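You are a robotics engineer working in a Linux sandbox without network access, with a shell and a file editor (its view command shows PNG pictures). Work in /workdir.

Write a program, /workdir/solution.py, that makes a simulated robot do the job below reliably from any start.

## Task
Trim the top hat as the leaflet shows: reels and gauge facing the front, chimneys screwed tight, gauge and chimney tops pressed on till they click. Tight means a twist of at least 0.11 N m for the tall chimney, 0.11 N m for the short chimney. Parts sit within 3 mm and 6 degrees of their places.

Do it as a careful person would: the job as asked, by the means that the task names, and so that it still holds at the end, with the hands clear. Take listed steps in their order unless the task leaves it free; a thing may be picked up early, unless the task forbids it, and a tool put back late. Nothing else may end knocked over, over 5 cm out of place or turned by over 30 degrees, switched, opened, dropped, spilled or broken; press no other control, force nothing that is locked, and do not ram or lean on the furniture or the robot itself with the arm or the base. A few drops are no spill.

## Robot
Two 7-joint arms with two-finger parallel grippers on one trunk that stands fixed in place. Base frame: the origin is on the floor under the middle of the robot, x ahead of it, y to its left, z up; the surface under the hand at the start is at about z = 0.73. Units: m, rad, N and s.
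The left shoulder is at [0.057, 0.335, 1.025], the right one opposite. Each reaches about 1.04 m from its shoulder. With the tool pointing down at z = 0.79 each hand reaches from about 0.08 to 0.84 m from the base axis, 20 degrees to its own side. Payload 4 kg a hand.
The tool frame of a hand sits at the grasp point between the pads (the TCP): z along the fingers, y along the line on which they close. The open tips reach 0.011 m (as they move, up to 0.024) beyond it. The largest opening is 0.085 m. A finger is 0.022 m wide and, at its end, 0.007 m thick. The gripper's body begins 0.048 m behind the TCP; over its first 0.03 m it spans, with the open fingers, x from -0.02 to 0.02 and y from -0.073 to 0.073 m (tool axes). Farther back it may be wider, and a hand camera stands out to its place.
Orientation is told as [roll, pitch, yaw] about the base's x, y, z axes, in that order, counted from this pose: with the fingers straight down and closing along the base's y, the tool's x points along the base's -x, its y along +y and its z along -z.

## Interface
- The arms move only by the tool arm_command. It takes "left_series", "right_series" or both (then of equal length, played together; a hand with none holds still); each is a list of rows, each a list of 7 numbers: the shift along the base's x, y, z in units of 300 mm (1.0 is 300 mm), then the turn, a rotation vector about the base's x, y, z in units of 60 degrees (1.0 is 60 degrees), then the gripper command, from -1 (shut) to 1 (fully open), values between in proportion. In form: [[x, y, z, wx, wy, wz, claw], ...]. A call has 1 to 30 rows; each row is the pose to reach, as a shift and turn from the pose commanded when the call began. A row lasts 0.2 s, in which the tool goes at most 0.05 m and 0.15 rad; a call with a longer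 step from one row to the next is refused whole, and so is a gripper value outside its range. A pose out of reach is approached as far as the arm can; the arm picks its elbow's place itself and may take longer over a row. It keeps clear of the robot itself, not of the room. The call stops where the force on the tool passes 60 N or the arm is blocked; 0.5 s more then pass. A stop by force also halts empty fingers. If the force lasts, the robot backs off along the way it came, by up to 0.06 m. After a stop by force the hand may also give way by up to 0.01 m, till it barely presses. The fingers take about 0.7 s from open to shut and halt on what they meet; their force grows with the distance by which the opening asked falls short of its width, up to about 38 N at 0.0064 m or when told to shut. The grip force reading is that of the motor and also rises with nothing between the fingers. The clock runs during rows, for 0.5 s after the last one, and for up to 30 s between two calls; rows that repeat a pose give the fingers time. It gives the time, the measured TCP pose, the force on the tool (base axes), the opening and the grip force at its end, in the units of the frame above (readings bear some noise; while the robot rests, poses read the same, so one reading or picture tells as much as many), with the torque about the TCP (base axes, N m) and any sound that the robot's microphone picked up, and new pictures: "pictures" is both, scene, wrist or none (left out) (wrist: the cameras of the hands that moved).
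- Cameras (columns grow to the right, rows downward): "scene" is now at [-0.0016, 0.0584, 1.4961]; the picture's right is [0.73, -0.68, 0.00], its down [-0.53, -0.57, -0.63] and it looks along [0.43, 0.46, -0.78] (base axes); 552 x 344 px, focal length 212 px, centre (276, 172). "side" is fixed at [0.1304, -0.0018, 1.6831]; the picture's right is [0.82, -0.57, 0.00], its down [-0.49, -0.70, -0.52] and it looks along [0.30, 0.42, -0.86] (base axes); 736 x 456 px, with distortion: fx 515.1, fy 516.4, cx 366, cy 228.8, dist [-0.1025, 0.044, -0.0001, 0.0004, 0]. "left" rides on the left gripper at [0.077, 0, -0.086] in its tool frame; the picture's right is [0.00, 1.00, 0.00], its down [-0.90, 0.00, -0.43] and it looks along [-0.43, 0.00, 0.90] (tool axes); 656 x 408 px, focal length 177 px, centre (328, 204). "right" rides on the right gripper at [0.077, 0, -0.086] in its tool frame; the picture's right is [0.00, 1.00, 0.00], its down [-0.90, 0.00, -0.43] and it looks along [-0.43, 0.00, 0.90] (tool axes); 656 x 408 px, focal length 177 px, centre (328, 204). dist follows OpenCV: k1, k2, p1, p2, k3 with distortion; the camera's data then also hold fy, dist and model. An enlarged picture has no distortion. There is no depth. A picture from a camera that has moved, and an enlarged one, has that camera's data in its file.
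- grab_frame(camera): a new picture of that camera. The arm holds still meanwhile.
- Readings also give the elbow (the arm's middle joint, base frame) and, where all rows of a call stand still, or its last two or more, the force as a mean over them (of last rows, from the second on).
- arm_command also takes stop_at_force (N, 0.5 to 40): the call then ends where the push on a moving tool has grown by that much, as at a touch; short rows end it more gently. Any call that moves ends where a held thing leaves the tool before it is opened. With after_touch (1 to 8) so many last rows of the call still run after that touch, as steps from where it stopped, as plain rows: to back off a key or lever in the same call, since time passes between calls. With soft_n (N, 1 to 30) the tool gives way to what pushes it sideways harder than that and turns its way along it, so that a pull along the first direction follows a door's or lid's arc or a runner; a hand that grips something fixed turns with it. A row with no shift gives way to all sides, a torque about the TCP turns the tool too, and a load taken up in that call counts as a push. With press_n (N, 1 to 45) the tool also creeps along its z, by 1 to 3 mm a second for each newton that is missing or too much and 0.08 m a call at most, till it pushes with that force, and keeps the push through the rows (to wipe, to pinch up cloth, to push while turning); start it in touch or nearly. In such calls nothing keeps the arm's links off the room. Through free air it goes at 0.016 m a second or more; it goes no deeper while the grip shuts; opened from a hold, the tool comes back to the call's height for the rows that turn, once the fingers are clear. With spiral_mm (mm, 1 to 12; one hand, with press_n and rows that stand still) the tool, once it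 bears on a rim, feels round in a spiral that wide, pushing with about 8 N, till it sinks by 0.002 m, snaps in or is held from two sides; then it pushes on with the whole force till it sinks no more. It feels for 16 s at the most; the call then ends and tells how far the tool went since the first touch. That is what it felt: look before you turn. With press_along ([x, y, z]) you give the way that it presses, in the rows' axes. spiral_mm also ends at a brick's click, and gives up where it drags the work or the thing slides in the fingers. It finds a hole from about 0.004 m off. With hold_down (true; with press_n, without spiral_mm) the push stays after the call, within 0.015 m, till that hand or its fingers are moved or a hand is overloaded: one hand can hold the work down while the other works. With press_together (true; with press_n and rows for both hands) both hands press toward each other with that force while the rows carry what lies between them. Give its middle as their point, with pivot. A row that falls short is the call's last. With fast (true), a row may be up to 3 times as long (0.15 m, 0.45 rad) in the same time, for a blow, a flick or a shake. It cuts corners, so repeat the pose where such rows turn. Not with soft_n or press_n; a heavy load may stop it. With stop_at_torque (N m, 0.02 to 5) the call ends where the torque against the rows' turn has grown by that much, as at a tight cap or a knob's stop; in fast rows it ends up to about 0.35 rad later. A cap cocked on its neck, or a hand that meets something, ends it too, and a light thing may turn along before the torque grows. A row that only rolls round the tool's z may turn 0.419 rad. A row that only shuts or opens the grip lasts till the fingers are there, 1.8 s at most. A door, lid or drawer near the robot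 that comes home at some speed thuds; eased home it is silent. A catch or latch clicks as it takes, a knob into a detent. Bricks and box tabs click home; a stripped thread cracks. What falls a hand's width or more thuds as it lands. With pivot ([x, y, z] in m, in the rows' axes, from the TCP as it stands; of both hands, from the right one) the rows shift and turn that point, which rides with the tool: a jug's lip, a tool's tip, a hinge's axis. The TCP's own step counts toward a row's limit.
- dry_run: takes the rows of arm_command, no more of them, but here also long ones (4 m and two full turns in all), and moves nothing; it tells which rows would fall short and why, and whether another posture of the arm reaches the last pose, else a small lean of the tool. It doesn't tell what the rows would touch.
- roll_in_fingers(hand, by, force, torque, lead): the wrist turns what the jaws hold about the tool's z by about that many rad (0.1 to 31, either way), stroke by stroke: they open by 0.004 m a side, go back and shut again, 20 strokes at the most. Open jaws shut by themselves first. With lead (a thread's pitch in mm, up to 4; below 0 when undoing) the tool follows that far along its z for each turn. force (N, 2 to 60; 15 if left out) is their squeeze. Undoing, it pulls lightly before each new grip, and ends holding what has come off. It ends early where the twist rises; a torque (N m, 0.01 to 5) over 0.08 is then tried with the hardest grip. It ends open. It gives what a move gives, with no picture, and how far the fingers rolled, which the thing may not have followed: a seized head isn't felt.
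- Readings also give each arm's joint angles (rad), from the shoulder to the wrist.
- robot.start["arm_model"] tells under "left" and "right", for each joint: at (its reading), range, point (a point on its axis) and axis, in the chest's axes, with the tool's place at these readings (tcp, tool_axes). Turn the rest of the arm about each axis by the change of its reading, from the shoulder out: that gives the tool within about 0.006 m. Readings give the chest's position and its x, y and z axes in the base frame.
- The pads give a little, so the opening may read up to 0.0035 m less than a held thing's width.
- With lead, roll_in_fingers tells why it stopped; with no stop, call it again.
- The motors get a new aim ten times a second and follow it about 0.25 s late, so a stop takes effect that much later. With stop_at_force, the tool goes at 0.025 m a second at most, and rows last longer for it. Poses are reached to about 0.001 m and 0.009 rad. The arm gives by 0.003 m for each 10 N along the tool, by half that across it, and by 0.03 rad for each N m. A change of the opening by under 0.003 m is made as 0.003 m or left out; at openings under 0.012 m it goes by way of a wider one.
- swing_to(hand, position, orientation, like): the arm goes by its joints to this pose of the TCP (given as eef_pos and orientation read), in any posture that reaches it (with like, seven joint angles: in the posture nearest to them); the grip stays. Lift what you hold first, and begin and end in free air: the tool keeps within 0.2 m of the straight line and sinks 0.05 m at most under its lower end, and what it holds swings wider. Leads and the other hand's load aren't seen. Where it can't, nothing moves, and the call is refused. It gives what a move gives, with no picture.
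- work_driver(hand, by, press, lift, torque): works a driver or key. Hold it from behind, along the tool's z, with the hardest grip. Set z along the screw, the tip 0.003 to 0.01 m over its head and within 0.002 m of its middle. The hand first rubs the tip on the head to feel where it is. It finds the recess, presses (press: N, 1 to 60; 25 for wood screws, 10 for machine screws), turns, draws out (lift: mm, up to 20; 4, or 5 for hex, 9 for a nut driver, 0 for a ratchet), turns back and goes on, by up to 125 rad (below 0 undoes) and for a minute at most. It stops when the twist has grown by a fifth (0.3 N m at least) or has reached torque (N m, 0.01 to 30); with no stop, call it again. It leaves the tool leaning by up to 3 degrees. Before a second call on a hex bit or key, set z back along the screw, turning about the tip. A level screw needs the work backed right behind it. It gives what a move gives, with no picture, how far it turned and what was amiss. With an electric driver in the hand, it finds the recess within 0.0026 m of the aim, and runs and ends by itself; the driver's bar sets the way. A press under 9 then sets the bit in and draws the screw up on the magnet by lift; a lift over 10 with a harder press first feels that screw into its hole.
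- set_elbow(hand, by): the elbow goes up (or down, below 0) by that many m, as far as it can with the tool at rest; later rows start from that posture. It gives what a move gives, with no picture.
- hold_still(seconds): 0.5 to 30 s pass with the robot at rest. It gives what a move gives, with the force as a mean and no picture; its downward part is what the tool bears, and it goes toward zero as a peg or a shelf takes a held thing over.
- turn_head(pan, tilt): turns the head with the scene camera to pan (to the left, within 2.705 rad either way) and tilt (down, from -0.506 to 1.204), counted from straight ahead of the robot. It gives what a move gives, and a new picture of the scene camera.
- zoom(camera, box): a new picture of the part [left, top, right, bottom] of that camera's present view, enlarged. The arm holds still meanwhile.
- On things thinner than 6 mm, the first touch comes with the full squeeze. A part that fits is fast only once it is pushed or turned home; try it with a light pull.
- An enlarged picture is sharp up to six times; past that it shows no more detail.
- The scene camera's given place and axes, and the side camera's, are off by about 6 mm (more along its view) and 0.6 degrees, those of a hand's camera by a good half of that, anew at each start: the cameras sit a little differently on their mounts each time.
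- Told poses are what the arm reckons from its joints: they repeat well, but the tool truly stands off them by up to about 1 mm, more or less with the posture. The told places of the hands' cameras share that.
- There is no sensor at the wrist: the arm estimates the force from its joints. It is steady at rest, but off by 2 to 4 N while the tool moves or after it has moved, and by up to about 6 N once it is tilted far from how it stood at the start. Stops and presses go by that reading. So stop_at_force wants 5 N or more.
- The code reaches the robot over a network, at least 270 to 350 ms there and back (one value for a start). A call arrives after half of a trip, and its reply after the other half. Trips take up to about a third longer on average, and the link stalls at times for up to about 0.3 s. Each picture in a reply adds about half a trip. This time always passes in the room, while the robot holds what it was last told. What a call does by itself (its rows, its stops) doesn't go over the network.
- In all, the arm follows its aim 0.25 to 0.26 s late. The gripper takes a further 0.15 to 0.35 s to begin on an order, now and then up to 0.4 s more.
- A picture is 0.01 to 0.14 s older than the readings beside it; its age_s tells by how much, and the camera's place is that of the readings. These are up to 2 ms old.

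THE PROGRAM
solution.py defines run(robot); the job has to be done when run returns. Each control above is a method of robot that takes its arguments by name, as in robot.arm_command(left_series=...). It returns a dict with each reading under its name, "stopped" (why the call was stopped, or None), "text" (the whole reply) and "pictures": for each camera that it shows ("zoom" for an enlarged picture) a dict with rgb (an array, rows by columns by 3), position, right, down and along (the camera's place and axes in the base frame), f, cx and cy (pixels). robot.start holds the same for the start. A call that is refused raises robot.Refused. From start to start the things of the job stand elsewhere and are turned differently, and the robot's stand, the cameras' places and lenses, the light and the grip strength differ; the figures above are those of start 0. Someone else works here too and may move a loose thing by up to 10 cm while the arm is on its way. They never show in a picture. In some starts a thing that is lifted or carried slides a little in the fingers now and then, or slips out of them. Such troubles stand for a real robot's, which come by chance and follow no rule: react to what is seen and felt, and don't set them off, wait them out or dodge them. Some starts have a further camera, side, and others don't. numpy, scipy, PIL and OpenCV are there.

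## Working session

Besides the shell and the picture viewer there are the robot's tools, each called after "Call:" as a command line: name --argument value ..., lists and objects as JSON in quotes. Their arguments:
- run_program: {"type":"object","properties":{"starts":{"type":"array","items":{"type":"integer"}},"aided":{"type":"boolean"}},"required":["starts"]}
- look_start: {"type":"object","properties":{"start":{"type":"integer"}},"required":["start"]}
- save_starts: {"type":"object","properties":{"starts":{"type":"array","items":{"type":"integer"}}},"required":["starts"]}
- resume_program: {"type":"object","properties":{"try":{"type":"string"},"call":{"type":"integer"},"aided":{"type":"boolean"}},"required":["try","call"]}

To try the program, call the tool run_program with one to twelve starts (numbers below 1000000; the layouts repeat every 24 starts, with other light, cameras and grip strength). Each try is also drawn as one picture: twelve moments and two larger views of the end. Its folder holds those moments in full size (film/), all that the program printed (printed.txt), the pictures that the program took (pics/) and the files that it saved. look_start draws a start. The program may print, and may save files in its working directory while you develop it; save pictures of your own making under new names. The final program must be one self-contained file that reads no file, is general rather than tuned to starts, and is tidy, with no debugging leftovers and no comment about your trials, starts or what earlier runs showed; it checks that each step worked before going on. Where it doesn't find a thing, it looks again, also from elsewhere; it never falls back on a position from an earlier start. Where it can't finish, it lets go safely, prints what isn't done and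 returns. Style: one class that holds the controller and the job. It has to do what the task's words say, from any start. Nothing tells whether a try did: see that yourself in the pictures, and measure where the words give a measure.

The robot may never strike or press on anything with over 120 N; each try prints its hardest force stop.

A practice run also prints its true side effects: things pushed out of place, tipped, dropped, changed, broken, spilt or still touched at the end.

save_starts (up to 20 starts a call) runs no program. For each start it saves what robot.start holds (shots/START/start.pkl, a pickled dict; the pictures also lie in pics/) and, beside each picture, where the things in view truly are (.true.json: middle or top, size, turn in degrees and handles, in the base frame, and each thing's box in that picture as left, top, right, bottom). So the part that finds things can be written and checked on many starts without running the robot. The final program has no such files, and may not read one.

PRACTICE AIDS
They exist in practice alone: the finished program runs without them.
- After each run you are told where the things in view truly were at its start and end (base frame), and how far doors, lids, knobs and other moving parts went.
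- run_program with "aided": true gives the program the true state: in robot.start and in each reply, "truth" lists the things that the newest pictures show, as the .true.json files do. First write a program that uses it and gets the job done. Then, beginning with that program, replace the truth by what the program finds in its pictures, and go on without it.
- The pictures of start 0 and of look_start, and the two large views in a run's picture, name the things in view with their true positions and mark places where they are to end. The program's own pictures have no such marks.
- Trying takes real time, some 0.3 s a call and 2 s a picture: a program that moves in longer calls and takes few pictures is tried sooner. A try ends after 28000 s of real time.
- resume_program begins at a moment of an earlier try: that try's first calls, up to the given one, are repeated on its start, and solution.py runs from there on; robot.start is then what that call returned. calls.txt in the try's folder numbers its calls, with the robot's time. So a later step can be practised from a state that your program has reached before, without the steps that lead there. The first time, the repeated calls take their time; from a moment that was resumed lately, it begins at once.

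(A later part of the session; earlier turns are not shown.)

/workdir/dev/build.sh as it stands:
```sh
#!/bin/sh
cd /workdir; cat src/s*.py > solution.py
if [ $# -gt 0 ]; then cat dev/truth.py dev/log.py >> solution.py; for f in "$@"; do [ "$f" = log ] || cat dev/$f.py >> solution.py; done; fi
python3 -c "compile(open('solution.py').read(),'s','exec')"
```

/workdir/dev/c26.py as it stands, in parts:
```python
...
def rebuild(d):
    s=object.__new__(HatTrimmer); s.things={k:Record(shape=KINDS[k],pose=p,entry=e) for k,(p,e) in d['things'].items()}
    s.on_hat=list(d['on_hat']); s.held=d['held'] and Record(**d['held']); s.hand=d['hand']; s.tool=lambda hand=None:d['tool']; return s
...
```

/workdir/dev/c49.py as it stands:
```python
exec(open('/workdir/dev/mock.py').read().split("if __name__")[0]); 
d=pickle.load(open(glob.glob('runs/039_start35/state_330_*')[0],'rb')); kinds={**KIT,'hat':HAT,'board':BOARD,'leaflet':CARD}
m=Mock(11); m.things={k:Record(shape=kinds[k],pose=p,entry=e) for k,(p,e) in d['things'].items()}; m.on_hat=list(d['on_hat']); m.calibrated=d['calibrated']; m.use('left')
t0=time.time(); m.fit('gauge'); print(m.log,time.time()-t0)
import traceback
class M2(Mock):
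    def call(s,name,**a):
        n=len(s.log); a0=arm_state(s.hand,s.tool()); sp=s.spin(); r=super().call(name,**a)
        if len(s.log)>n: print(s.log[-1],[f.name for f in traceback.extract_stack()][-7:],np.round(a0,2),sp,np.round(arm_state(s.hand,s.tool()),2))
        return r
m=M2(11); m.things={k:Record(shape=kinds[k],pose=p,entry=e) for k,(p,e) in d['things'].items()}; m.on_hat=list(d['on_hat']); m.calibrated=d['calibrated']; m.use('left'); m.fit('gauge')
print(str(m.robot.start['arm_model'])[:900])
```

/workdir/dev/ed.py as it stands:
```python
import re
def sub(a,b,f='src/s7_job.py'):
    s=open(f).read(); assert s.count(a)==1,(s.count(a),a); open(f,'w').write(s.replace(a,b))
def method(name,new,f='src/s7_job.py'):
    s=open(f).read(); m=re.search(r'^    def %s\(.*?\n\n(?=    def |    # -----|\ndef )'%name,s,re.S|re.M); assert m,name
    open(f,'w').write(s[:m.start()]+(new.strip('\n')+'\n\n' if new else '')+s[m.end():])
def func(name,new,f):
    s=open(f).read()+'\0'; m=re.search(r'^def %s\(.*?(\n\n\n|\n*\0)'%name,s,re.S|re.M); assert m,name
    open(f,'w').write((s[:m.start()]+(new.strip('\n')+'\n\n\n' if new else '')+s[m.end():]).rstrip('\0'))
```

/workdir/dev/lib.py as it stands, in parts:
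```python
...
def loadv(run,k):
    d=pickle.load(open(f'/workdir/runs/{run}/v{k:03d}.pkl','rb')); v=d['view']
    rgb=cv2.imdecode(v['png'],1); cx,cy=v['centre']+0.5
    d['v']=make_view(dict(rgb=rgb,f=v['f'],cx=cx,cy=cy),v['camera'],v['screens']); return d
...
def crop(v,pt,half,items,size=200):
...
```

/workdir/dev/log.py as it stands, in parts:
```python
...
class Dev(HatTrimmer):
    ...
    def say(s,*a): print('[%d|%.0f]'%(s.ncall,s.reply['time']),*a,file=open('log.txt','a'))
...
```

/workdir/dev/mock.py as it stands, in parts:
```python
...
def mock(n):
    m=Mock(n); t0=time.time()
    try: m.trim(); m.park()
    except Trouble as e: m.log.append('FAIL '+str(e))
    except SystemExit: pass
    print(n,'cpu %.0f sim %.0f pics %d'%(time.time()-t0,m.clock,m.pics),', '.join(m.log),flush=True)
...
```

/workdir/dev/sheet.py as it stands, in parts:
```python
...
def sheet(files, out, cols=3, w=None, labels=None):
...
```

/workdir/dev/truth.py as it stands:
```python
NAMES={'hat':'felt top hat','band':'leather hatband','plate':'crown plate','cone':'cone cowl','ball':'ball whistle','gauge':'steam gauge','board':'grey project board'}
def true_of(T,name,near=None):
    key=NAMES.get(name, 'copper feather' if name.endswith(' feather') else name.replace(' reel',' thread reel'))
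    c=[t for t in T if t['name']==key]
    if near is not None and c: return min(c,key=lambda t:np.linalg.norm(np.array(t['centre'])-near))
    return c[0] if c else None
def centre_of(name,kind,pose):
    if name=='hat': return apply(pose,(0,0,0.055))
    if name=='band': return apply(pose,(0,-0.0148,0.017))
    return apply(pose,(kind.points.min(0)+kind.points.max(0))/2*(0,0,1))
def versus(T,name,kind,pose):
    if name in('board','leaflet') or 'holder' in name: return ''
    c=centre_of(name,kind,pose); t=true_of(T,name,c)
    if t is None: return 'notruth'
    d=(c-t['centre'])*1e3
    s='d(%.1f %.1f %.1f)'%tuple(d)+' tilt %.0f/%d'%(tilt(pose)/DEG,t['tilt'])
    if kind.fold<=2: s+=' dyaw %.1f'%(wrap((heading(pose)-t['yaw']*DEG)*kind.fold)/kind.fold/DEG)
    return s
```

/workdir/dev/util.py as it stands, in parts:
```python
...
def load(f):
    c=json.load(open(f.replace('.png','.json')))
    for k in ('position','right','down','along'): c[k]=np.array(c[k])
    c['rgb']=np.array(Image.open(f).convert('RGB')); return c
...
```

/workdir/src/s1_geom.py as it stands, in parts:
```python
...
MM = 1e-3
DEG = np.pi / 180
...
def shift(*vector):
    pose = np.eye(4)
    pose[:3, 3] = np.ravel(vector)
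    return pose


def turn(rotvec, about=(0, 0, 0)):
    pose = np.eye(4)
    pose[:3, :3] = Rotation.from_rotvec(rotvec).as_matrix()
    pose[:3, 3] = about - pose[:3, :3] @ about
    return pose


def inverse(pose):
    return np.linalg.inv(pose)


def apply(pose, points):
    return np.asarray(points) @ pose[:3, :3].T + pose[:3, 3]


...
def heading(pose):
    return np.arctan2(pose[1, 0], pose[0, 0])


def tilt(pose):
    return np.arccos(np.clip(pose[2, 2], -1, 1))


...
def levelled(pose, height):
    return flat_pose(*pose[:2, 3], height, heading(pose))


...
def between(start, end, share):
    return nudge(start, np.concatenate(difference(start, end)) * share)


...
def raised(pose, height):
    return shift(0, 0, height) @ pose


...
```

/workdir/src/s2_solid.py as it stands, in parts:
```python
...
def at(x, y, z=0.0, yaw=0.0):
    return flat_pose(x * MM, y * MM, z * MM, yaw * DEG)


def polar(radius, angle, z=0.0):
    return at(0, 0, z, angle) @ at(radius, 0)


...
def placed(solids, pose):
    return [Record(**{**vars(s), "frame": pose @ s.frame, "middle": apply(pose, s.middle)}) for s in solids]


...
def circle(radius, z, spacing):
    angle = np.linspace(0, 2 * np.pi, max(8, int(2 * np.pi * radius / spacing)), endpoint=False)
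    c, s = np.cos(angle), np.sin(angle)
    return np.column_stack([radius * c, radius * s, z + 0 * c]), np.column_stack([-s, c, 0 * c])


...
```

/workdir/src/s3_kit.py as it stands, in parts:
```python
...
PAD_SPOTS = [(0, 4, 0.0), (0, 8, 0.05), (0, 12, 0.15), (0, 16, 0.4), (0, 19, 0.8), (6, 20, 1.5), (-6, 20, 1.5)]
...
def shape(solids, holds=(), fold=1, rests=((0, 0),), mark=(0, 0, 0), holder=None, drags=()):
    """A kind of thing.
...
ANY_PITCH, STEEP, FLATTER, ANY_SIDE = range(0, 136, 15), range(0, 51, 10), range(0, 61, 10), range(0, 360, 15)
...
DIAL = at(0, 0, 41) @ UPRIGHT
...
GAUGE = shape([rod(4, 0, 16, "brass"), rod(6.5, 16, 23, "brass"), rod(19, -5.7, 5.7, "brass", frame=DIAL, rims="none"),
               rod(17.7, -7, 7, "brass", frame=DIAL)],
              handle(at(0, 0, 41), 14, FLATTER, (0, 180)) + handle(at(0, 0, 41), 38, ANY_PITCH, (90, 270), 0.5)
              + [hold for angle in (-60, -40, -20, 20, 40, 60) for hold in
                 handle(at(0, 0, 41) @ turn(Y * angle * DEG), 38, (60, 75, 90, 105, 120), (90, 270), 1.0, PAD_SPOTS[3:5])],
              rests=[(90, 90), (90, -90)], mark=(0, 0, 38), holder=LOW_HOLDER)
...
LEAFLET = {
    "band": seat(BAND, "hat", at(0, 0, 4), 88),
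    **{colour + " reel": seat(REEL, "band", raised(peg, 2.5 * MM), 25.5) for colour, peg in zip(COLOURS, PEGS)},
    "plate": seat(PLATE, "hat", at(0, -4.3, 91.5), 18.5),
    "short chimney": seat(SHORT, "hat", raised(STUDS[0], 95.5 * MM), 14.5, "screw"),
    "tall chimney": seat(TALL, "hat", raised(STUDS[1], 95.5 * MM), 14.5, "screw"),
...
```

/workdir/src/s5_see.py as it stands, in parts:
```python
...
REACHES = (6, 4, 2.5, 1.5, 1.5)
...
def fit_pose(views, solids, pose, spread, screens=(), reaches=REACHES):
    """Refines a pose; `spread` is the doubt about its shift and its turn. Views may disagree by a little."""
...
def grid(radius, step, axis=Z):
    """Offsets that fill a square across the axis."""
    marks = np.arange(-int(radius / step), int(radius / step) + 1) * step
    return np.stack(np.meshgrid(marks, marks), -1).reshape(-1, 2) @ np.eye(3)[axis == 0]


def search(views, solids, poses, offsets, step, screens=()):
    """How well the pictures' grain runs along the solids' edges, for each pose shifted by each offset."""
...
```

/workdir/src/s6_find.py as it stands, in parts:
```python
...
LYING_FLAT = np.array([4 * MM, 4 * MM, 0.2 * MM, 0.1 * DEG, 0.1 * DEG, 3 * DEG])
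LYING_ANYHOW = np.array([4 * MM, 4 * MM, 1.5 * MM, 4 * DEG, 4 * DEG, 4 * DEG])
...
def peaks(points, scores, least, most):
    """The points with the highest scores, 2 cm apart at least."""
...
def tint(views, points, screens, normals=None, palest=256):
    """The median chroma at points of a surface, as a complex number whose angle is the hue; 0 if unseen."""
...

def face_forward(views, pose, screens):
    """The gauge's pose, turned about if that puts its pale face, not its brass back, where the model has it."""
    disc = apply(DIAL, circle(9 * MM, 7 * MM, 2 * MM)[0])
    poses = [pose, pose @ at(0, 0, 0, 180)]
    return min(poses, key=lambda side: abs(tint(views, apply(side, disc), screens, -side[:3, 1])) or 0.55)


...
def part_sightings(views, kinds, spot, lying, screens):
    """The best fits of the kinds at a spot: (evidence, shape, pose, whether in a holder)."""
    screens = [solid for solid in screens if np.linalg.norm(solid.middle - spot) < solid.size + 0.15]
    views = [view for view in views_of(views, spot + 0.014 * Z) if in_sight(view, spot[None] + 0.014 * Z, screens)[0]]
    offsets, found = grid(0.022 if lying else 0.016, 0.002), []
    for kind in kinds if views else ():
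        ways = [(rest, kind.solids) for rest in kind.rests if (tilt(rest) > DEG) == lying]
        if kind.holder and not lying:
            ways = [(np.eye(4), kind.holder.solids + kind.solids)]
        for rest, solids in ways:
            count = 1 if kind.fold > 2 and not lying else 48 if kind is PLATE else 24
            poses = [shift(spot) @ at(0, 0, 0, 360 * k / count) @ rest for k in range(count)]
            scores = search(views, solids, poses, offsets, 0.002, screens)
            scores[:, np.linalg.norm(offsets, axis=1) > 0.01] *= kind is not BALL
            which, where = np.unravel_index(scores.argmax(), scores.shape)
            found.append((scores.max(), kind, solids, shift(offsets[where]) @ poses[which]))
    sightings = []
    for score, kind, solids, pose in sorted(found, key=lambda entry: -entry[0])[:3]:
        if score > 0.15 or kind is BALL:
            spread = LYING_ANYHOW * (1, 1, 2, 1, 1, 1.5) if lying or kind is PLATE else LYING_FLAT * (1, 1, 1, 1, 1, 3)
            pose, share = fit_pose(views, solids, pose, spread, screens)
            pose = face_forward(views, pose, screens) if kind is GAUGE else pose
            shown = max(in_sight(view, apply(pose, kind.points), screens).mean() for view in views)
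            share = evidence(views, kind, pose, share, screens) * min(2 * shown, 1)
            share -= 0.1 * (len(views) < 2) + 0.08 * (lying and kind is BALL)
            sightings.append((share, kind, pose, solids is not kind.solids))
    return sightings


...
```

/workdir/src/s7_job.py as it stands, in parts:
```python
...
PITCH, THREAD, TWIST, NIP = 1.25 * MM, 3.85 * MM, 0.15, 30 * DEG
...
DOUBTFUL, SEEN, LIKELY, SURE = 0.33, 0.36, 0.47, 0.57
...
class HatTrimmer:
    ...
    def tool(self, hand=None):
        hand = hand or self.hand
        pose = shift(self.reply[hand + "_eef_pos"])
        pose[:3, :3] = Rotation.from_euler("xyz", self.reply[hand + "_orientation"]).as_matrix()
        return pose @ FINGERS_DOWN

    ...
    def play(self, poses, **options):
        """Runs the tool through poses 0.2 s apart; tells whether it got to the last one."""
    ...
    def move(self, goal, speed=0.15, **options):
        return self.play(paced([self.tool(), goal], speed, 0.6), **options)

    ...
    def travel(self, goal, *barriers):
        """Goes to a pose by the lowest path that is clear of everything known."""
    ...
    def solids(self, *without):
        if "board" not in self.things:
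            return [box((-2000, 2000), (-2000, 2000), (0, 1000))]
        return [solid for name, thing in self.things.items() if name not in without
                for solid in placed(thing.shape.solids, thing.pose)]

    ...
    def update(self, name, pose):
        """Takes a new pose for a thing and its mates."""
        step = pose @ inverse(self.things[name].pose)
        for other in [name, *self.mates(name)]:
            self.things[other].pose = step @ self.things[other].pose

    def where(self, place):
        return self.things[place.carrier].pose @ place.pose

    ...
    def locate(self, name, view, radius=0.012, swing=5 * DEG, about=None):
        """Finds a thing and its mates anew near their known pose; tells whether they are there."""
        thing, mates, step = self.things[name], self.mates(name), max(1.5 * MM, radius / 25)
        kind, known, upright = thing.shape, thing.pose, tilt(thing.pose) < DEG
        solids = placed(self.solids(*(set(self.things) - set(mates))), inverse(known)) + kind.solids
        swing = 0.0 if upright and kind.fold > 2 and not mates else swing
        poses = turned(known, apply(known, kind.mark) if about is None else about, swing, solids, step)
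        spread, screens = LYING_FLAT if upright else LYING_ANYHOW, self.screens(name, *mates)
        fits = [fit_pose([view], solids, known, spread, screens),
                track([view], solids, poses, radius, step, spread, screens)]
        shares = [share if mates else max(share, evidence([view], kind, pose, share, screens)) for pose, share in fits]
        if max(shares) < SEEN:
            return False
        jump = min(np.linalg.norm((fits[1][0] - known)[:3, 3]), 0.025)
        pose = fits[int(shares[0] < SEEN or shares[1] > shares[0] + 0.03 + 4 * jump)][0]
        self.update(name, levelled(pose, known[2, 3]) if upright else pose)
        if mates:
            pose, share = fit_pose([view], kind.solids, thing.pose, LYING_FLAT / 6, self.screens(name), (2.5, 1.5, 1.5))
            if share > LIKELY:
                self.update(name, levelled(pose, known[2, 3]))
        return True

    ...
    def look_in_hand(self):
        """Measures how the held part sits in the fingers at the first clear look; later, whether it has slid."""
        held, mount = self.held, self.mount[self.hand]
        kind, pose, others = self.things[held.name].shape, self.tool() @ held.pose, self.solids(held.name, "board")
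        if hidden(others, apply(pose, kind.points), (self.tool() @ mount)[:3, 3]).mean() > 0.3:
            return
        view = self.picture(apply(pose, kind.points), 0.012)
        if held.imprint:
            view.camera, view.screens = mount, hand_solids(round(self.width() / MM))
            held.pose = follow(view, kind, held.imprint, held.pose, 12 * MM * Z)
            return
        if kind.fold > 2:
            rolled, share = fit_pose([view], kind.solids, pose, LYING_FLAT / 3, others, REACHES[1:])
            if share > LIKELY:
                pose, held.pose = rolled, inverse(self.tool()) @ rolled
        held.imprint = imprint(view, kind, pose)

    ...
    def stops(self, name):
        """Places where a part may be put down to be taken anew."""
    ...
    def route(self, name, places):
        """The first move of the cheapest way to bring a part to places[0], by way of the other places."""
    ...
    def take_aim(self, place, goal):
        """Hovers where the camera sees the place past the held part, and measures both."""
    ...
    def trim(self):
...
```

View /workdir/dev/a.png

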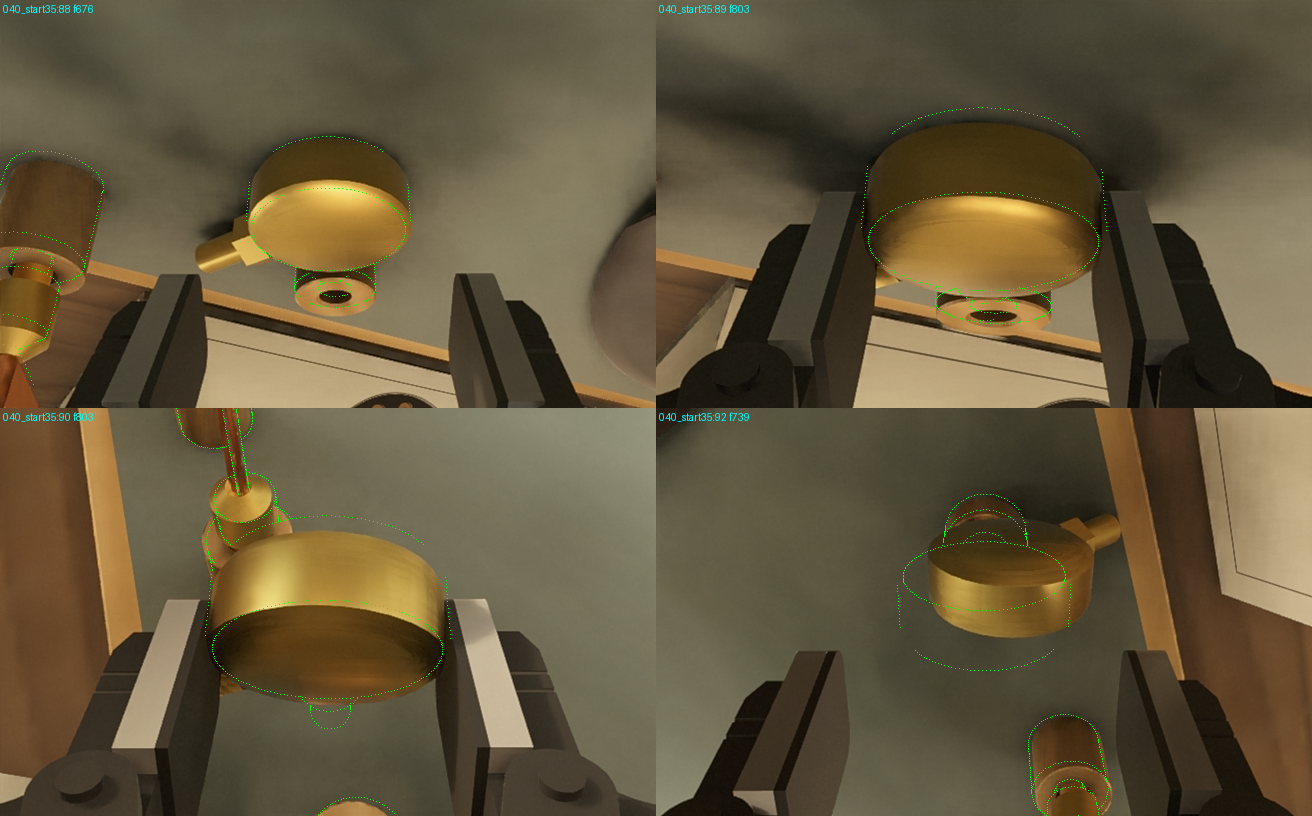

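```bash
cd /workdir; cat > dev/c54.py <<'E'
exec(open('/workdir/dev/c26.py').read().split("if __name__")[0])
run='040_start35'
d=loadv(run,88); P=d['things']['gauge'][0]; s=rebuild(d); print(list(s.things))
ims=[]
for ks in ([20],[21],[20,21],[88]):
    views=[loadv(run,k)['v'] for k in ks]
    for scr in (s.solids('gauge','board','gauge holder'),s.solids('gauge','board')):
        pose,sh=fit_pose(views,GAUGE.solids[2:],P,LYING_ANYHOW,scr)
        c=apply(pose,DIAL[:3,3]); ang=np.arange(0,360,3)
        poses=[turn(Z*a*DEG,c)@pose for a in ang]
        sc=search(views,GAUGE.solids[:2],poses,grid(MM,MM),MM,scr+placed(GAUGE.solids[2:],pose)).max(1)
        top=peaks(np.c_[np.cos(ang*DEG),np.sin(ang*DEG)]*0.06,sc,0,3)
        print(ks,'%.2f'%sh,[(round(np.arctan2(t[1],t[0])/DEG),round(sc[round(np.arctan2(t[1],t[0])/DEG/3)%120],2)) for t in top],end=' ')
        for a in (0,ang[sc.argmax()]): print('%.2f'%fit_pose(views,GAUGE.solids,turn(Z*a*DEG,c)@pose,LYING_ANYHOW,scr)[1],end=' ')
        print()
for k in (20,21): v=loadv(run,k)['v']; ims.append(crop(v,c,0.06,[(GAUGE.solids,P)],500))
sheet(ims,'dev/a.png',2,None,['20','21'])
E
OMP_NUM_THREADS=1 python3 dev/c54.py
```

```text
['hat', 'board', 'leaflet', 'plate', 'right feather', 'first feather holder', 'cone', 'blue reel', 'red reel', 'purple reel', 'tall chimney', 'green reel', 'yellow reel', 'left feather', 'second feather holder', 'ball', 'gauge holder', 'short chimney', 'gauge', 'band']
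[20] 0.45 [(-57, np.float64(0.42)), (141, np.float64(0.25)), (15, np.float64(0.16))] 0.38 0.51 
[20] 0.45 [(-57, np.float64(0.42)), (141, np.float64(0.25)), (15, np.float64(0.18))] 0.49 0.51 
[21] 0.59 [(-57, np.float64(0.31)), (-18, np.float64(0.2)), (6, np.float64(0.19))] 0.37 0.53 
[21] 0.59 [(-57, np.float64(0.31)), (-18, np.float64(0.17)), (165, np.float64(0.17))] 0.45 0.53 
[20, 21] 0.59 [(-57, np.float64(0.39)), (144, np.float64(0.2)), (6, np.float64(0.2))] 0.37 0.55 
[20, 21] 0.59 [(-57, np.float64(0.39)), (144, np.float64(0.2)), (-12, np.float64(0.18))] 0.49 0.55 
[88] 0.64 [(-54, np.float64(0.31)), (12, np.float64(0.15)), (-9, np.float64(0.12))] 0.56 0.63 
[88] 0.64 [(-54, np.float64(0.31)), (15, np.float64(0.14)), (-12, np.float64(0.12))] 0.62 0.63 
```

View /workdir/dev/a.png

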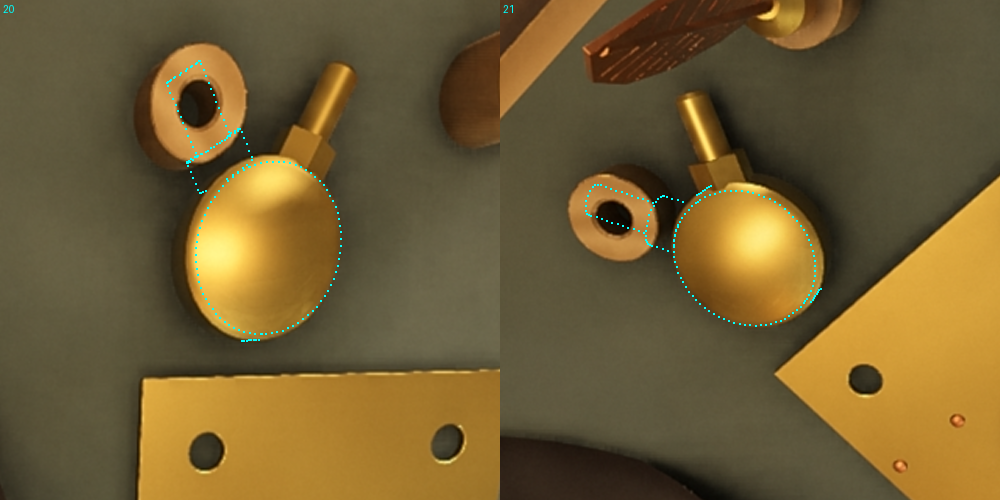

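```bash
cd /workdir; cat > /tmp/e.py <<'E'
exec(open('/workdir/dev/ed.py').read())
f='src/s6_find.py'
func('face_forward','''
def stem_found(views, pose, screens):
    """The pose of a lying gauge, turned about its dial till the stem lies where the pictures show one."""
    pose, _ = fit_pose(views, GAUGE.solids[2:], pose, LYING_ANYHOW, screens)
    poses = [turn(Z * angle * DEG, apply(pose, DIAL[:3, 3])) @ pose for angle in range(0, 360, 3)]
    scores = search(views, GAUGE.solids[:2], poses, grid(MM, MM), MM, screens + placed(GAUGE.solids[2:], pose))
    return poses[scores.max(1).argmax()]


def face_forward(views, pose, screens):
    """The gauge's pose, turned about if that puts its pale face, not its brass back, where the model has it."""
    disc = apply(DIAL, circle(9 * MM, 7 * MM, 2 * MM)[0])
    poses = [pose, pose @ at(0, 0, 0, 180)]
    return min(poses, key=lambda side: abs(tint(views, apply(side, disc), screens, -side[:3, 1])) or 0.55)
''',f)
sub('''            pose, share = fit_pose(views, solids, pose, spread, screens)
            pose = face_forward''','''            pose = stem_found(views, pose, screens) if lying and kind is GAUGE else pose
            pose, share = fit_pose(views, solids, pose, spread, screens)
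            pose = face_forward''',f)
sub('''        self.update(name, levelled(pose, known[2, 3]) if upright else pose)
''','''        if kind is GAUGE and tilt(pose) > 60 * DEG:
            pose, _ = fit_pose([view], solids, stem_found([view], pose, screens), spread, screens)
        self.update(name, levelled(pose, known[2, 3]) if upright else pose)
''')
E
python3 /tmp/e.py; cat dev/mock.py; cat dev/c31.py; grep -h "PLAN gauge" runs/03[6-9]*/{log,printed}.txt runs/04*/log.txt 2>/dev/null
```

```text
exec(open('/workdir/dev/lib.py').read()); exec(open('/workdir/dev/truth.py').read())
class R:
    class Refused(Exception): pass
CARDAT={0:(1,185),1:(-8,185),2:(3,176),3:(14,194),4:(-16,189),5:(13,186),6:(9,170),7:(-6,179),8:(7,176),9:(-54,192),10:(-25,200),11:(8,185)}
def from_truth(t,kind,name):
    c=np.array(t['centre'])
    if t['tilt']<15:
        p=flat_pose(*c[:2],t['foot_top_z'][0] if t['tilt']<1 else 0.739,t['yaw']*DEG)
        return p@at(0,14.8)@at(0,0,0,BYAW) if name=='band' else p
    rest=min(kind.rests,key=lambda r:abs(tilt(r)/DEG-t['tilt']))
    return flat_pose(*c[:2],0.73 if c[2]<0.745 and name=='cone' else 0.739,t['yaw']*DEG+YAW)@rest
class Mock(HatTrimmer):
    def __init__(s,n):
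        r=R(); r.start=pickle.load(open(f'shots/{n}/start.pkl','rb')); super().__init__(r); s.reply=dict(r.start); s.clock=0; s.pics=0; s.log=[]; s.n=n
        s.T=[]
        for f in glob.glob(f'shots/{n}/pics/*.true.json'):
            T=json.load(open(f)); T=T if isinstance(T,list) else T['things']
            s.T+=[t for t in T if not any(t['centre']==o['centre'] for o in s.T)]
        s.want=0; s.first=True
    def call(s,name,**a):
        s.reply['stopped']=None
        if name=='arm_command':
            rows=np.array(a[s.hand+'_series']); T0=s.tool(); prev=T0
            for r in rows:
                T=nudge(T0,np.r_[r[:3]*0.3,r[3:6]*60*DEG]); d,w=difference(prev,T); prev=T
                assert np.linalg.norm(d)<0.05 and np.linalg.norm(w)<0.15,(d,w)
                st=arm_state(s.hand,T)
                if s.things and (st[0]>0.733 or st[0]<0.24 or st[1]>2.1 or abs(st[2])>2.95) and not(s.log and s.log[-1][0]=='!'): s.log.append('!reach%s'%np.round(st,3))
            s.clock+=0.2*len(rows)+0.85
            s.reply[s.hand+'_eef_pos']=T[:3,3]; s.reply[s.hand+'_orientation']=Rotation.from_matrix((T@FINGERS_DOWN)[:3,:3]).as_euler('xyz')
            s.reply[s.hand+'_gripper_width']=s.opening[s.hand] or s.want
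            j=[0]*7; j[6]=arm_state(s.hand,T)[2]*(1 if s.hand=='left' else -1); j[1]=1; s.reply[s.hand+'_joint angles']=j; s.reply['text']='click'
        return s.reply
    def swivel(s): return SWIVEL
    def well_posed(s): return True
    def working_pose(s):
        t0=time.time(); p=super().working_pose(); d,w=difference(s.home,p); s.log.append('hat %.0f %.0f %.0fs'%(np.linalg.norm(d)*1e3,w[2]/DEG,time.time()-t0)); return p
    def picture(s,*a): s.pics+=1; return Record()
    def locate(s,*a,**k): return True
    def look_in_hand(s): s.pics+=1
    def take_hold(s,name,hand,grasp,width): s.want=width; return super().take_hold(name,hand,grasp,width)
    def roll_tight(s,tool,sweep): return True
    def press(s,name):
        s.snapped=True; super().press(name); s.log.append('press:%s %.0f'%(s.hand[0],np.arccos(min(1,-s.tool()[2,2]))/DEG))
    def check(s,name):
        s.on_hat.append(name); s.pics+=1
        if LEAFLET[name].joint=='screw': s.things[name].pose=raised(s.things[name].pose,THREAD)
        if name==STOP: raise SystemExit
    def get_ready(s):
        t=true_of(s.T,'hat'); H=flat_pose(*t['centre'][:2],BOARD_TOP,t['yaw']*DEG); top=apply(H,0.09*Z)
        s.use(s.nearest_hand(top)); s.view_from(top+0.12*toward_arm(s.hand,top)+0.3*Z,top)
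        s.note('hat',HAT,H); s.note('board',BOARD,H); s.note('leaflet',CARD,H@at(*CARDAT.get(s.n,(0,185)),-9))
        s.calibrated=[h for h in SHOULDERS if h==s.hand or np.linalg.norm(H[:2,3]-SHOULDERS[h][:2])<0.87]
        F=[t for t in s.T if 'feather' in t['name']]
        for name,p in LEAFLET.items():
            t=F.pop() if 'feather' in name else true_of(s.T,name)
            s.note(name,p.shape,from_truth(t,p.shape,name))
            if p.shape.holder and t['tilt']<5:
                s.things[name].entry=p.shape.holder.solids[0].z[1]; s.note(s.missing(p.shape.holder)[0],p.shape.holder,s.things[name].pose)
        if 'gauge holder' not in s.things: s.note('gauge holder',LOW_HOLDER,H@at(180,120))
    def travel(s,goal,*b):
        t0=time.time(); super().travel(goal,*b)
        if time.time()-t0>2: s.log.append('travel %.0fs'%(time.time()-t0))
    def plan(s,name):
        t0=time.time(); m=super().plan(name); lean=lambda T:np.arccos(min(1,-T[2,2]))/DEG; P=s.things[name].pose@m.grasp
        s.log.append('%s:%s %.0f/%.0f%s%s%s'%(name[:3]+name[-1],m.hand[0],lean(P),lean(m.goal),'v'*bool(min(P[2,0],m.goal[2,0])<-0.1),'' if m.place is LEAFLET[name] else '(stop w%.0f)'%(m.width*1e3),' %.0fs'%(time.time()-t0) if time.time()-t0>1.5 else '')); return m
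    def strokes(s,name):
        t0=time.time(); r=super().strokes(name); s.log.append('screw:%s %.0f sw%.0f %.0fs'%(r[0][0],np.arccos(min(1,-r[1][2,2]))/DEG,r[3]/DEG,time.time()-t0)); return r
YAW=0; BYAW=0; STOP=None
def mock(n):
    m=Mock(n); t0=time.time()
    try: m.trim(); m.park()
    except Trouble as e: m.log.append('FAIL '+str(e))
    except SystemExit: pass
    print(n,'cpu %.0f sim %.0f pics %d'%(time.time()-t0,m.clock,m.pics),', '.join(m.log),flush=True)
if __name__=='__main__':
  if sys.argv[1]=='band':
    STOP='band'
    for n in map(int,sys.argv[2:]):
        for BYAW in (0,90,180,270): mock(n)
  else:
    for n in map(int,sys.argv[1:]): mock(n)
exec(open('/workdir/dev/c26.py').read().split("if __name__")[0])
run,a,b,name=sys.argv[1],int(sys.argv[2]),int(sys.argv[3]),sys.argv[4]
D=[loadv(run,k) for k in range(a,b+1)]; V=[d['v'] for d in D]
N=len(glob.glob('runs/%s/v*.pkl'%run)); last=loadv(run,N); s=rebuild(last); s.mistakes=[]; kind=KIT[name]
for n in list(s.things):
    if KINDS[n] is kind or (kind.holder and KINDS[n] is kind.holder): del s.things[n]
T=[t for t in last['allT'] if true_of([t],name)]
spots=[np.array([*t['centre'][:2],BOARD_TOP]) for t in T]
points=np.unique(np.round(np.concatenate([spot+grid(0.15,0.004) for spot in spots])/0.004),axis=0)*0.004
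points[:,2]=s.floor(points); points=points[np.min([distance(solid,points+0.012*Z) for solid in s.solids('board')],0)>0.005]
print(T)
for finder in (busy_spots,gleaming_spots):
    M=finder(V,points,s.solids('board'),8); print(finder.__name__,[np.round((m-spots[0])[:2]*1e3).astype(int).tolist() for m in M])
    for m in M:
        if min(np.linalg.norm(m-p) for p in spots)<0.03:
            for lying in (False,True):
                for sh,k,p,st in part_sightings(V,[kind],m,lying,s.solids('board')): print('  ',np.round((m-spots[0])*1e3),lying,'%.2f'%sh,versus(T,name,k,p),len(views_of(V,m)))
for p in spots:
    p=p.copy(); p[2]=s.floor(p[None])[0]
    for lying in (False,True):
        for sh,k,q,st in part_sightings(V,[kind],p,lying,s.solids('board')): print(' at truth',lying,'%.2f'%sh,versus(T,name,k,q),len(views_of(V,p)))
    if kind is BALL: print([ (round(float(gleam(v,apply(shift(p),kind.mark+0.6*(kind.points-kind.mark))).max()),2), round(float(gleam(v,p[None]+0.023*Z)[0]),2)) for v in V if inside(v,project(v,p),5)])
[421|903] PLAN gauge left lean 0/0 w 14.0  0.3s
[437|931] PLAN gauge left lean 10/10 w 14.0  0.1s
[453|958] PLAN gauge left lean 10/10 w 14.0  0.2s
[455|960] PLAN gauge left lean 0/0 w 38.0  0.2s
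[457|965] PLAN gauge left lean 10/10 w 14.0  0.1s
[373|812] PLAN gauge left lean 15/15 w 38.0  0.0s
[78|192] PLAN gauge left lean 0/0 w 14.0  0.0s
[407|882] PLAN gauge left lean 30/30 w 38.0  0.1s
[657|1267] PLAN gauge left lean 30/30 w 38.0  0.1s
[431|1049] PLAN gauge right lean 20/20 w 14.0  0.1s
[307|807] PLAN gauge left lean 29/60 w 38.0 (stop) 0.8s
[322|840] PLAN gauge left lean 0/0 w 38.0  0.2s
```

```bash
cd /workdir; cat > dev/c55.py <<'E'
exec(open('/workdir/dev/mock.py').read().split("if __name__")[0])
class G(Mock):
    def plan(s,name):
        if name=='gauge':
            out=[]; c0=GAUGE.costs.copy()
            for extra in (0,1,2,3,5,100):
                GAUGE.costs[:]=c0+extra*(GAUGE.widths>0.02)
                m=s.route(name,[LEAFLET[name]]) or s.route(name,[LEAFLET[name],*s.stops(name)])
                lean=lambda T:np.arccos(min(1,-T[2,2]))/DEG
                out.append('-' if not m else '%s%.0f %.0f/%.0f%s'%(m.hand[0],m.width*1e3,lean(s.things[name].pose@m.grasp),lean(m.goal),'' if m.place is LEAFLET[name] else 's'))
            GAUGE.costs[:]=c0
            print(s.n,'yaw %.0f'%(heading(inverse(s.where(LEAFLET[name]))@s.things[name].pose)/DEG),' | '.join(out),flush=True); raise SystemExit
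        return super().plan(name)
for n in map(int,sys.argv[1:]):
    try: G(n).trim()
    except SystemExit: pass
E
seq 0 11 | OMP_NUM_THREADS=1 xargs -P2 -n1 python3 dev/c55.py
```

```text
0 yaw 0 l14 0/0 | l14 0/0 | l14 0/0 | l14 0/0 | l14 0/0 | l14 0/0
1 yaw 0 l14 0/0 | l14 0/0 | l14 0/0 | l14 0/0 | l14 0/0 | l14 0/0
2 yaw -24 l38 15/15 | l38 15/15 | r14 30/30 | r14 30/30 | r14 30/30 | r14 30/30
3 yaw -24 r14 10/10 | r14 10/10 | r14 10/10 | r14 10/10 | r14 10/10 | r14 10/10
4 yaw -24 l38 30/30 | l38 30/30 | r14 30/30 | r14 30/30 | r14 30/30 | r14 30/30
5 yaw -24 l38 30/30 | r14 20/20 | r14 20/20 | r14 20/20 | r14 20/20 | r14 20/20
6 yaw 0 l14 0/0 | l14 0/0 | l14 0/0 | l14 0/0 | l14 0/0 | l14 0/0
7 yaw 0 l14 0/0 | l14 0/0 | l14 0/0 | l14 0/0 | l14 0/0 | l14 0/0
8 yaw -24 l38 30/30 | r14 20/20 | r14 20/20 | r14 20/20 | r14 20/20 | r14 20/20
10 yaw -24 r14 20/20 | r14 20/20 | r14 20/20 | r14 20/20 | r14 20/20 | r14 20/20
9 yaw 0 l14 0/0 | l14 0/0 | l14 0/0 | l14 0/0 | l14 0/0 | l14 0/0
11 yaw 64 l38 0/0s | l38 0/0s | l38 0/0s | l38 0/0s | l38 0/0s | l38 0/0s
```

```bash
cd /workdir; cat > /tmp/e.py <<'E'
exec(open('/workdir/dev/ed.py').read())
f='src/s3_kit.py'
sub("38, ANY_PITCH, (90, 270), 0.5)","38, ANY_PITCH, (90, 270), 2.6)",f)
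sub("(90, 270), 1.0, PAD_SPOTS[3:5])","(90, 270), 3.1, PAD_SPOTS[3:5])",f)
E
python3 /tmp/e.py; seq 0 11 | OMP_NUM_THREADS=1 xargs -P2 -n1 python3 dev/mock.py; OMP_NUM_THREADS=1 python3 dev/c49.py
```

```text
0 cpu 12 sim 503 pics 77 band:l 15/15, redl:l 15/15, yell:l 15/15, grel:l 0/0, blul:l 0/0, purl:l 0/0, plae:l 0/0, shoy:l 0/0, screw:l 0 sw210 0s, taly:l 0/0, screw:l 0 sw210 0s, hat 0 0 1s, cone:l 0/0, press:l 0, ball:l 0/0, press:l 0, gaue:l 0/0, press:l 0, rigr:l 0/0, lefr:l 10/10v
1 cpu 15 sim 527 pics 80 band:l 20/20, redl:l 15/15, yell:l 15/15, grel:l 0/0, blul:l 15/15(stop w28) 3s, blul:l 0/0, purl:l 0/0, plae:l 0/0, shoy:l 31/60v, screw:l 0 sw210 0s, taly:l 0/0, screw:l 0 sw210 0s, hat 0 0 1s, cone:l 0/0, press:l 0, ball:l 0/0, press:l 0, gaue:l 0/0, press:l 0, rigr:l 0/0, lefr:l 10/10v
2 cpu 12 sim 589 pics 85 band:l 20/20, redl:l 0/0, yell:l 0/0, grel:l 0/0, blul:l 0/0, purl:l 0/0, plae:l 10/10, shoy:l 15/15, screw:l 15 sw135 0s, taly:l 15/15, screw:l 15 sw90 0s, hat 0 24 1s, cone:l 15/15, press:l 10, ball:l 15/15, press:l 10, gaue:r 30/30, press:l 10, rigr:r 20/20, lefr:r 0/0(stop w2), lefr:l 40/40
3 cpu 12 sim 602 pics 87 band:l 50/50(stop w3), band:l 20/20, redl:l 15/15, yell:l 0/0, grel:l 0/0, blul:l 0/0, purl:l 0/0, plae:l 10/10, shoy:l 15/15, screw:r 15 sw135 0s, taly:r 15/15, screw:r 30 sw105 0s, hat 0 24 1s, cone:r 15/15, press:r 20, ball:r 15/15, press:r 10, gaue:r 10/10, press:r 10, rigr:r 10/10, lefr:r 0/0(stop w2), lefr:l 40/40
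4 cpu 11 sim 600 pics 85 band:l 40/40, redl:l 30/30, yell:l 0/0, grel:l 0/0, blul:l 0/0, purl:l 0/0, plae:l 10/10, shoy:l 15/15, screw:l 30 sw105 0s, taly:l 30/30, screw:l 30 sw90 0s, hat 0 24 1s, cone:l 30/30, press:l 20, ball:l 15/15, press:l 20, gaue:r 30/30, press:l 10, rigr:r 30/30, lefr:r 0/0(stop w2), lefr:l 40/40
5 cpu 12 sim 604 pics 85 band:l 25/25, redl:l 15/15, yell:l 0/0, grel:l 0/0, blul:l 0/0, purl:l 0/0, plae:r 20/20, shoy:r 15/15, screw:l 15 sw105 0s, taly:l 15/15, screw:l 30 sw105 0s, hat 0 24 1s, cone:l 15/15, press:l 20, ball:l 15/15, press:l 20, gaue:r 20/20, press:l 10, rigr:r 20/20, lefr:r 0/0(stop w2), lefr:l 40/40
6 cpu 12 sim 520 pics 79 band:l 20/20(stop w57), band:l 20/20, redl:l 0/0, yell:l 15/15, grel:l 0/0, blul:l 0/0, purl:l 0/0, plae:l 0/0, shoy:l 0/0, screw:l 0 sw210 0s, taly:l 0/0, screw:l 0 sw210 0s, hat 0 0 1s, cone:l 17/45v, press:l 0, ball:l 15/15, press:l 0, gaue:l 0/0, press:l 0, rigr:l 0/0, lefr:l 10/10v
7 cpu 15 sim 550 pics 82 band:l 20/20(stop w57), band:l 15/15, redl:l 15/15, yell:l 15/15, grel:l 15/15, blul:l 15/15(stop w28) 3s, blul:l 0/0, purl:l 0/0, plae:l 0/0, shoy:l 0/0, screw:l 0 sw210 0s, taly:l 0/0, screw:l 0 sw210 0s, hat 0 0 1s, cone:l 30/30, press:l 0, ball:l 0/0, press:l 0, gaue:l 0/0, press:l 0, rigr:l 0/0, lefr:l 10/10v
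8 cpu 13 sim 621 pics 90 band:l 30/30(stop w3), band:l 20/20, redl:l 15/15, yell:l 0/0, grel:l 0/0, blul:l 0/0, purl:l 0/0, plae:l 10/10, shoy:l 1/1(stop w28) 2s, shoy:l 31/60v, screw:l 15 sw105 0s, taly:l 15/15, screw:l 30 sw105 0s, hat 0 24 0s, cone:l 15/15, press:l 20, ball:l 15/15, press:l 20, gaue:r 20/20, press:l 10, rigr:r 20/20, lefr:r 0/0(stop w2), lefr:l 40/40
9 cpu 19 sim 520 pics 79 band:l 15/15(stop w57), band:l 20/20, redl:l 15/15, yell:l 15/15, grel:l 0/0, blul:l 0/0, purl:l 0/0, plae:l 0/0, shoy:l 0/0, screw:l 0 sw210 0s, taly:l 0/0, screw:l 0 sw210 0s, hat 0 0 1s, cone:l 15/15, travel 3s, travel 4s, press:l 0, ball:l 0/0, press:l 0, gaue:l 0/0, press:l 0, rigr:l 0/0, lefr:l 10/10v
10 cpu 12 sim 643 pics 87 band:l 40/40(stop w3), band:l 20/20, redl:l 15/15, yell:l 0/0, grel:l 0/0, blul:l 0/0, purl:l 0/0, plae:r 20/20, !reach[0.724 2.122 2.006], shoy:r 15/15, screw:r 15 sw105 0s, taly:r 30/30, screw:r 30 sw75 0s, hat 0 24 1s, cone:l 30/30, press:l 20, ball:r 15/15, press:r 20, gaue:r 20/20, press:l 10, rigr:r 20/20, lefr:r 0/0(stop w2), lefr:l 40/40
11 cpu 13 sim 561 pics 84 band:l 20/20, redl:l 15/15, yell:l 15/15, grel:l 15/15, blul:l 15/15, purl:l 0/0, plae:l 0/0, shoy:l 34/60v, screw:l 0 sw210 0s, taly:l 0/0, screw:l 0 sw210 0s, hat 0 0 1s, cone:l 0/0, press:l 0, ball:l 0/0, press:l 0, gaue:l 0/0(stop w38) 2s, gaue:l 30/60v(stop w38), gaue:l 0/0, press:l 0, rigr:l 0/0, lefr:l 10/10
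['gaue:l 1/0(stop w38) 2s', '!reach[0.565 1.532 3.127]', 'gaue:l 30/60v(stop w38)', 'gaue:l 0/0', 'press:l 0'] 4.757718086242676
!reach[0.565 1.532 3.127] ['pick', 'take_hold', 'take_hold', 'travel', 'travel', 'play', 'call'] [0.57 1.55 3.07] -3.208466357367015 [ 0.45  1.01 -0.86]
{'left': {'at': [-0.03002, 0.43162, 0.69656, 1.40412, -0.27367, 1.40464, -2.41588], 'range': [[-3.05433, 3.05433], [-2.19911, 2.19911], [-3.05433, 3.05433], [0.03491, 2.53073], [-3.05433, 3.05433], [-2.04204, 2.04204], [-3.05433, 3.05433]], 'point': [[0.06, 0.33, -0.1284], [0.0598, 0.3354, 0.0], [0.1476, 0.3444, 0.1911], [0.2394, 0.3423, 0.3805], [0.3969, 0.474, 0.3442], [0.4751, 0.5433, 0.3267], [0.475, 0.5434, 0.1592]], 'axis': [[0.0, 0.0, -1.0], [-0.03, 0.9996, 0.0], [0.4181, 0.0126, 0.9083], [-0.6056, 0.7492, 0.2684], [0.7371, 0.6552, -0.1657], [-0.6641, 0.7476, 0.0019], [-0.0015, 0.0011, -1.0]], 'slides': [False, False, False, False, False, False, False], 'tcp': [0.4748, 0.5435, 0.0172], 'tool_axes': [[-1.0, -0.0006, 0.0015], [-0.0006, 1.0, 0.0011], [-0.0015, 0.0011, -1.0]]}, 'right': {'at': [0.80966, 0.38903, -0.0075, 1.45438, 0.00297, 1.29818, 2.3246], 'range': [[-3.05433, 3.05433
```

```bash
cd /workdir; cat > /tmp/e.py <<'E'
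exec(open('/workdir/dev/ed.py').read())
sub('''            rolled, share = fit_pose([view], kind.solids, pose, LYING_FLAT / 3, others, REACHES[1:])
            if share > LIKELY:
                pose, held.pose = rolled, inverse(self.tool()) @ rolled
''','''            seen, share = fit_pose([view], kind.solids, pose, LYING_FLAT / 3, others, REACHES[1:])
            if share > LIKELY:
                pose = between(pose, seen, 0.5)
                held.pose = inverse(self.tool()) @ pose
''')
E
python3 /tmp/e.py
python3 - <<'E'
import pickle
for n in range(12):
    s=pickle.load(open(f'/workdir/shots/{n}/start.pkl','rb')); print(n,s['left_eef_pos'],[k for k in s if 'head' in k],s.get('head pan, tilt'))
E
cat runs/040_start34/calls.txt | sed -n 100,104p | cut -c1-200
```

```text
0 [0.3259, 0.5036, 1.0959] ['head pan, tilt'] [0.822, 0.888]
1 [0.4121, 0.4729, 1.0917] ['head pan, tilt'] [0.754, 0.998]
2 [0.4133, 0.2017, 1.1133] ['head pan, tilt'] [-0.04, 0.929]
3 [0.3736, 0.0389, 1.058] ['head pan, tilt'] [-0.312, 0.888]
4 [0.482, 0.252, 1.0627] ['head pan, tilt'] [0.073, 0.878]
5 [0.4493, 0.0966, 1.116] ['head pan, tilt'] [-0.098, 0.906]
6 [0.4121, 0.5515, 1.1213] ['head pan, tilt'] [0.646, 0.984]
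7 [0.4203, 0.4658, 1.1008] ['head pan, tilt'] [0.738, 0.967]
8 [0.4501, 0.0965, 1.1039] ['head pan, tilt'] [-0.089, 0.937]
9 [0.266, 0.3752, 1.0507] ['head pan, tilt'] [0.579, 0.934]
10 [0.5194, 0.1592, 1.029] ['head pan, tilt'] [-0.175, 0.892]
11 [0.4745, 0.5436, 1.0418] ['head pan, tilt'] [0.859, 0.871]
100 343.2 s arm_command
101 343.6 s zoom
102 345.2 s arm_command
103 352.2 s arm_command
104 352.5 s zoom
```

```bash
cd /workdir; cat > dev/x8.py <<'E'

_put=Dev.put
def _spiral_put(s,place,goal):
    if s.robot.start['head pan, tilt'][0]>0.3 or place.shape.fold<=2 or not place.entry: return _put(s,place,goal)
    rest=THREAD*(place.joint=='screw'); s.k=getattr(s,'k',0)+1
    s.take_aim(place,s.goal(place,goal)); true=s.goal(place,goal); off=(2.4,3.2)[s.k%2]*MM*polar(1,s.k*137)[:3,0]
    goal=shift(off)@true; above=raised(goal,place.entry+6*MM); s.travel(above)
    s.move(raised(goal,rest-1.5*MM),0.02,stop_at_force=7); left=s.tool()[2,3]-goal[2,3]-rest
    s.say('  X offset',np.round(off*1e3,1),'left %.1f'%(left*1e3))
    if left>2.8*MM:
        t0=s.reply['time']; s.play([s.tool()]*2,press_n=8,spiral_mm=4,press_along=[0,0,-1])
        left=s.tool()[2,3]-goal[2,3]-rest
        s.say('  X spiral %.1fs'%(s.reply['time']-t0),np.round((s.tool()-true)[:3,3]*1e3,1),'left %.1f'%(left*1e3),np.round(s.reply[s.hand+'_wrist_force'],1),{k:v for k,v in s.reply.items() if not re.match('left_|right_|chest|pictures|truth|text|head|time',k)})
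        s.look_in_hand()
        left=s.tool()[2,3]-s.goal(place,goal)[2,3]-rest
    if left>2.8*MM:
        s.move(raised(above,4*MM),0.06); return _put(s,place,goal)
    s.say('  put: above goal',np.round((s.tool()@s.held.pose-s.where(place))[:3,3]*1e3,1))
Dev.put=_spiral_put
E
sh dev/build.sh log x8
```

```text
(no output)
```

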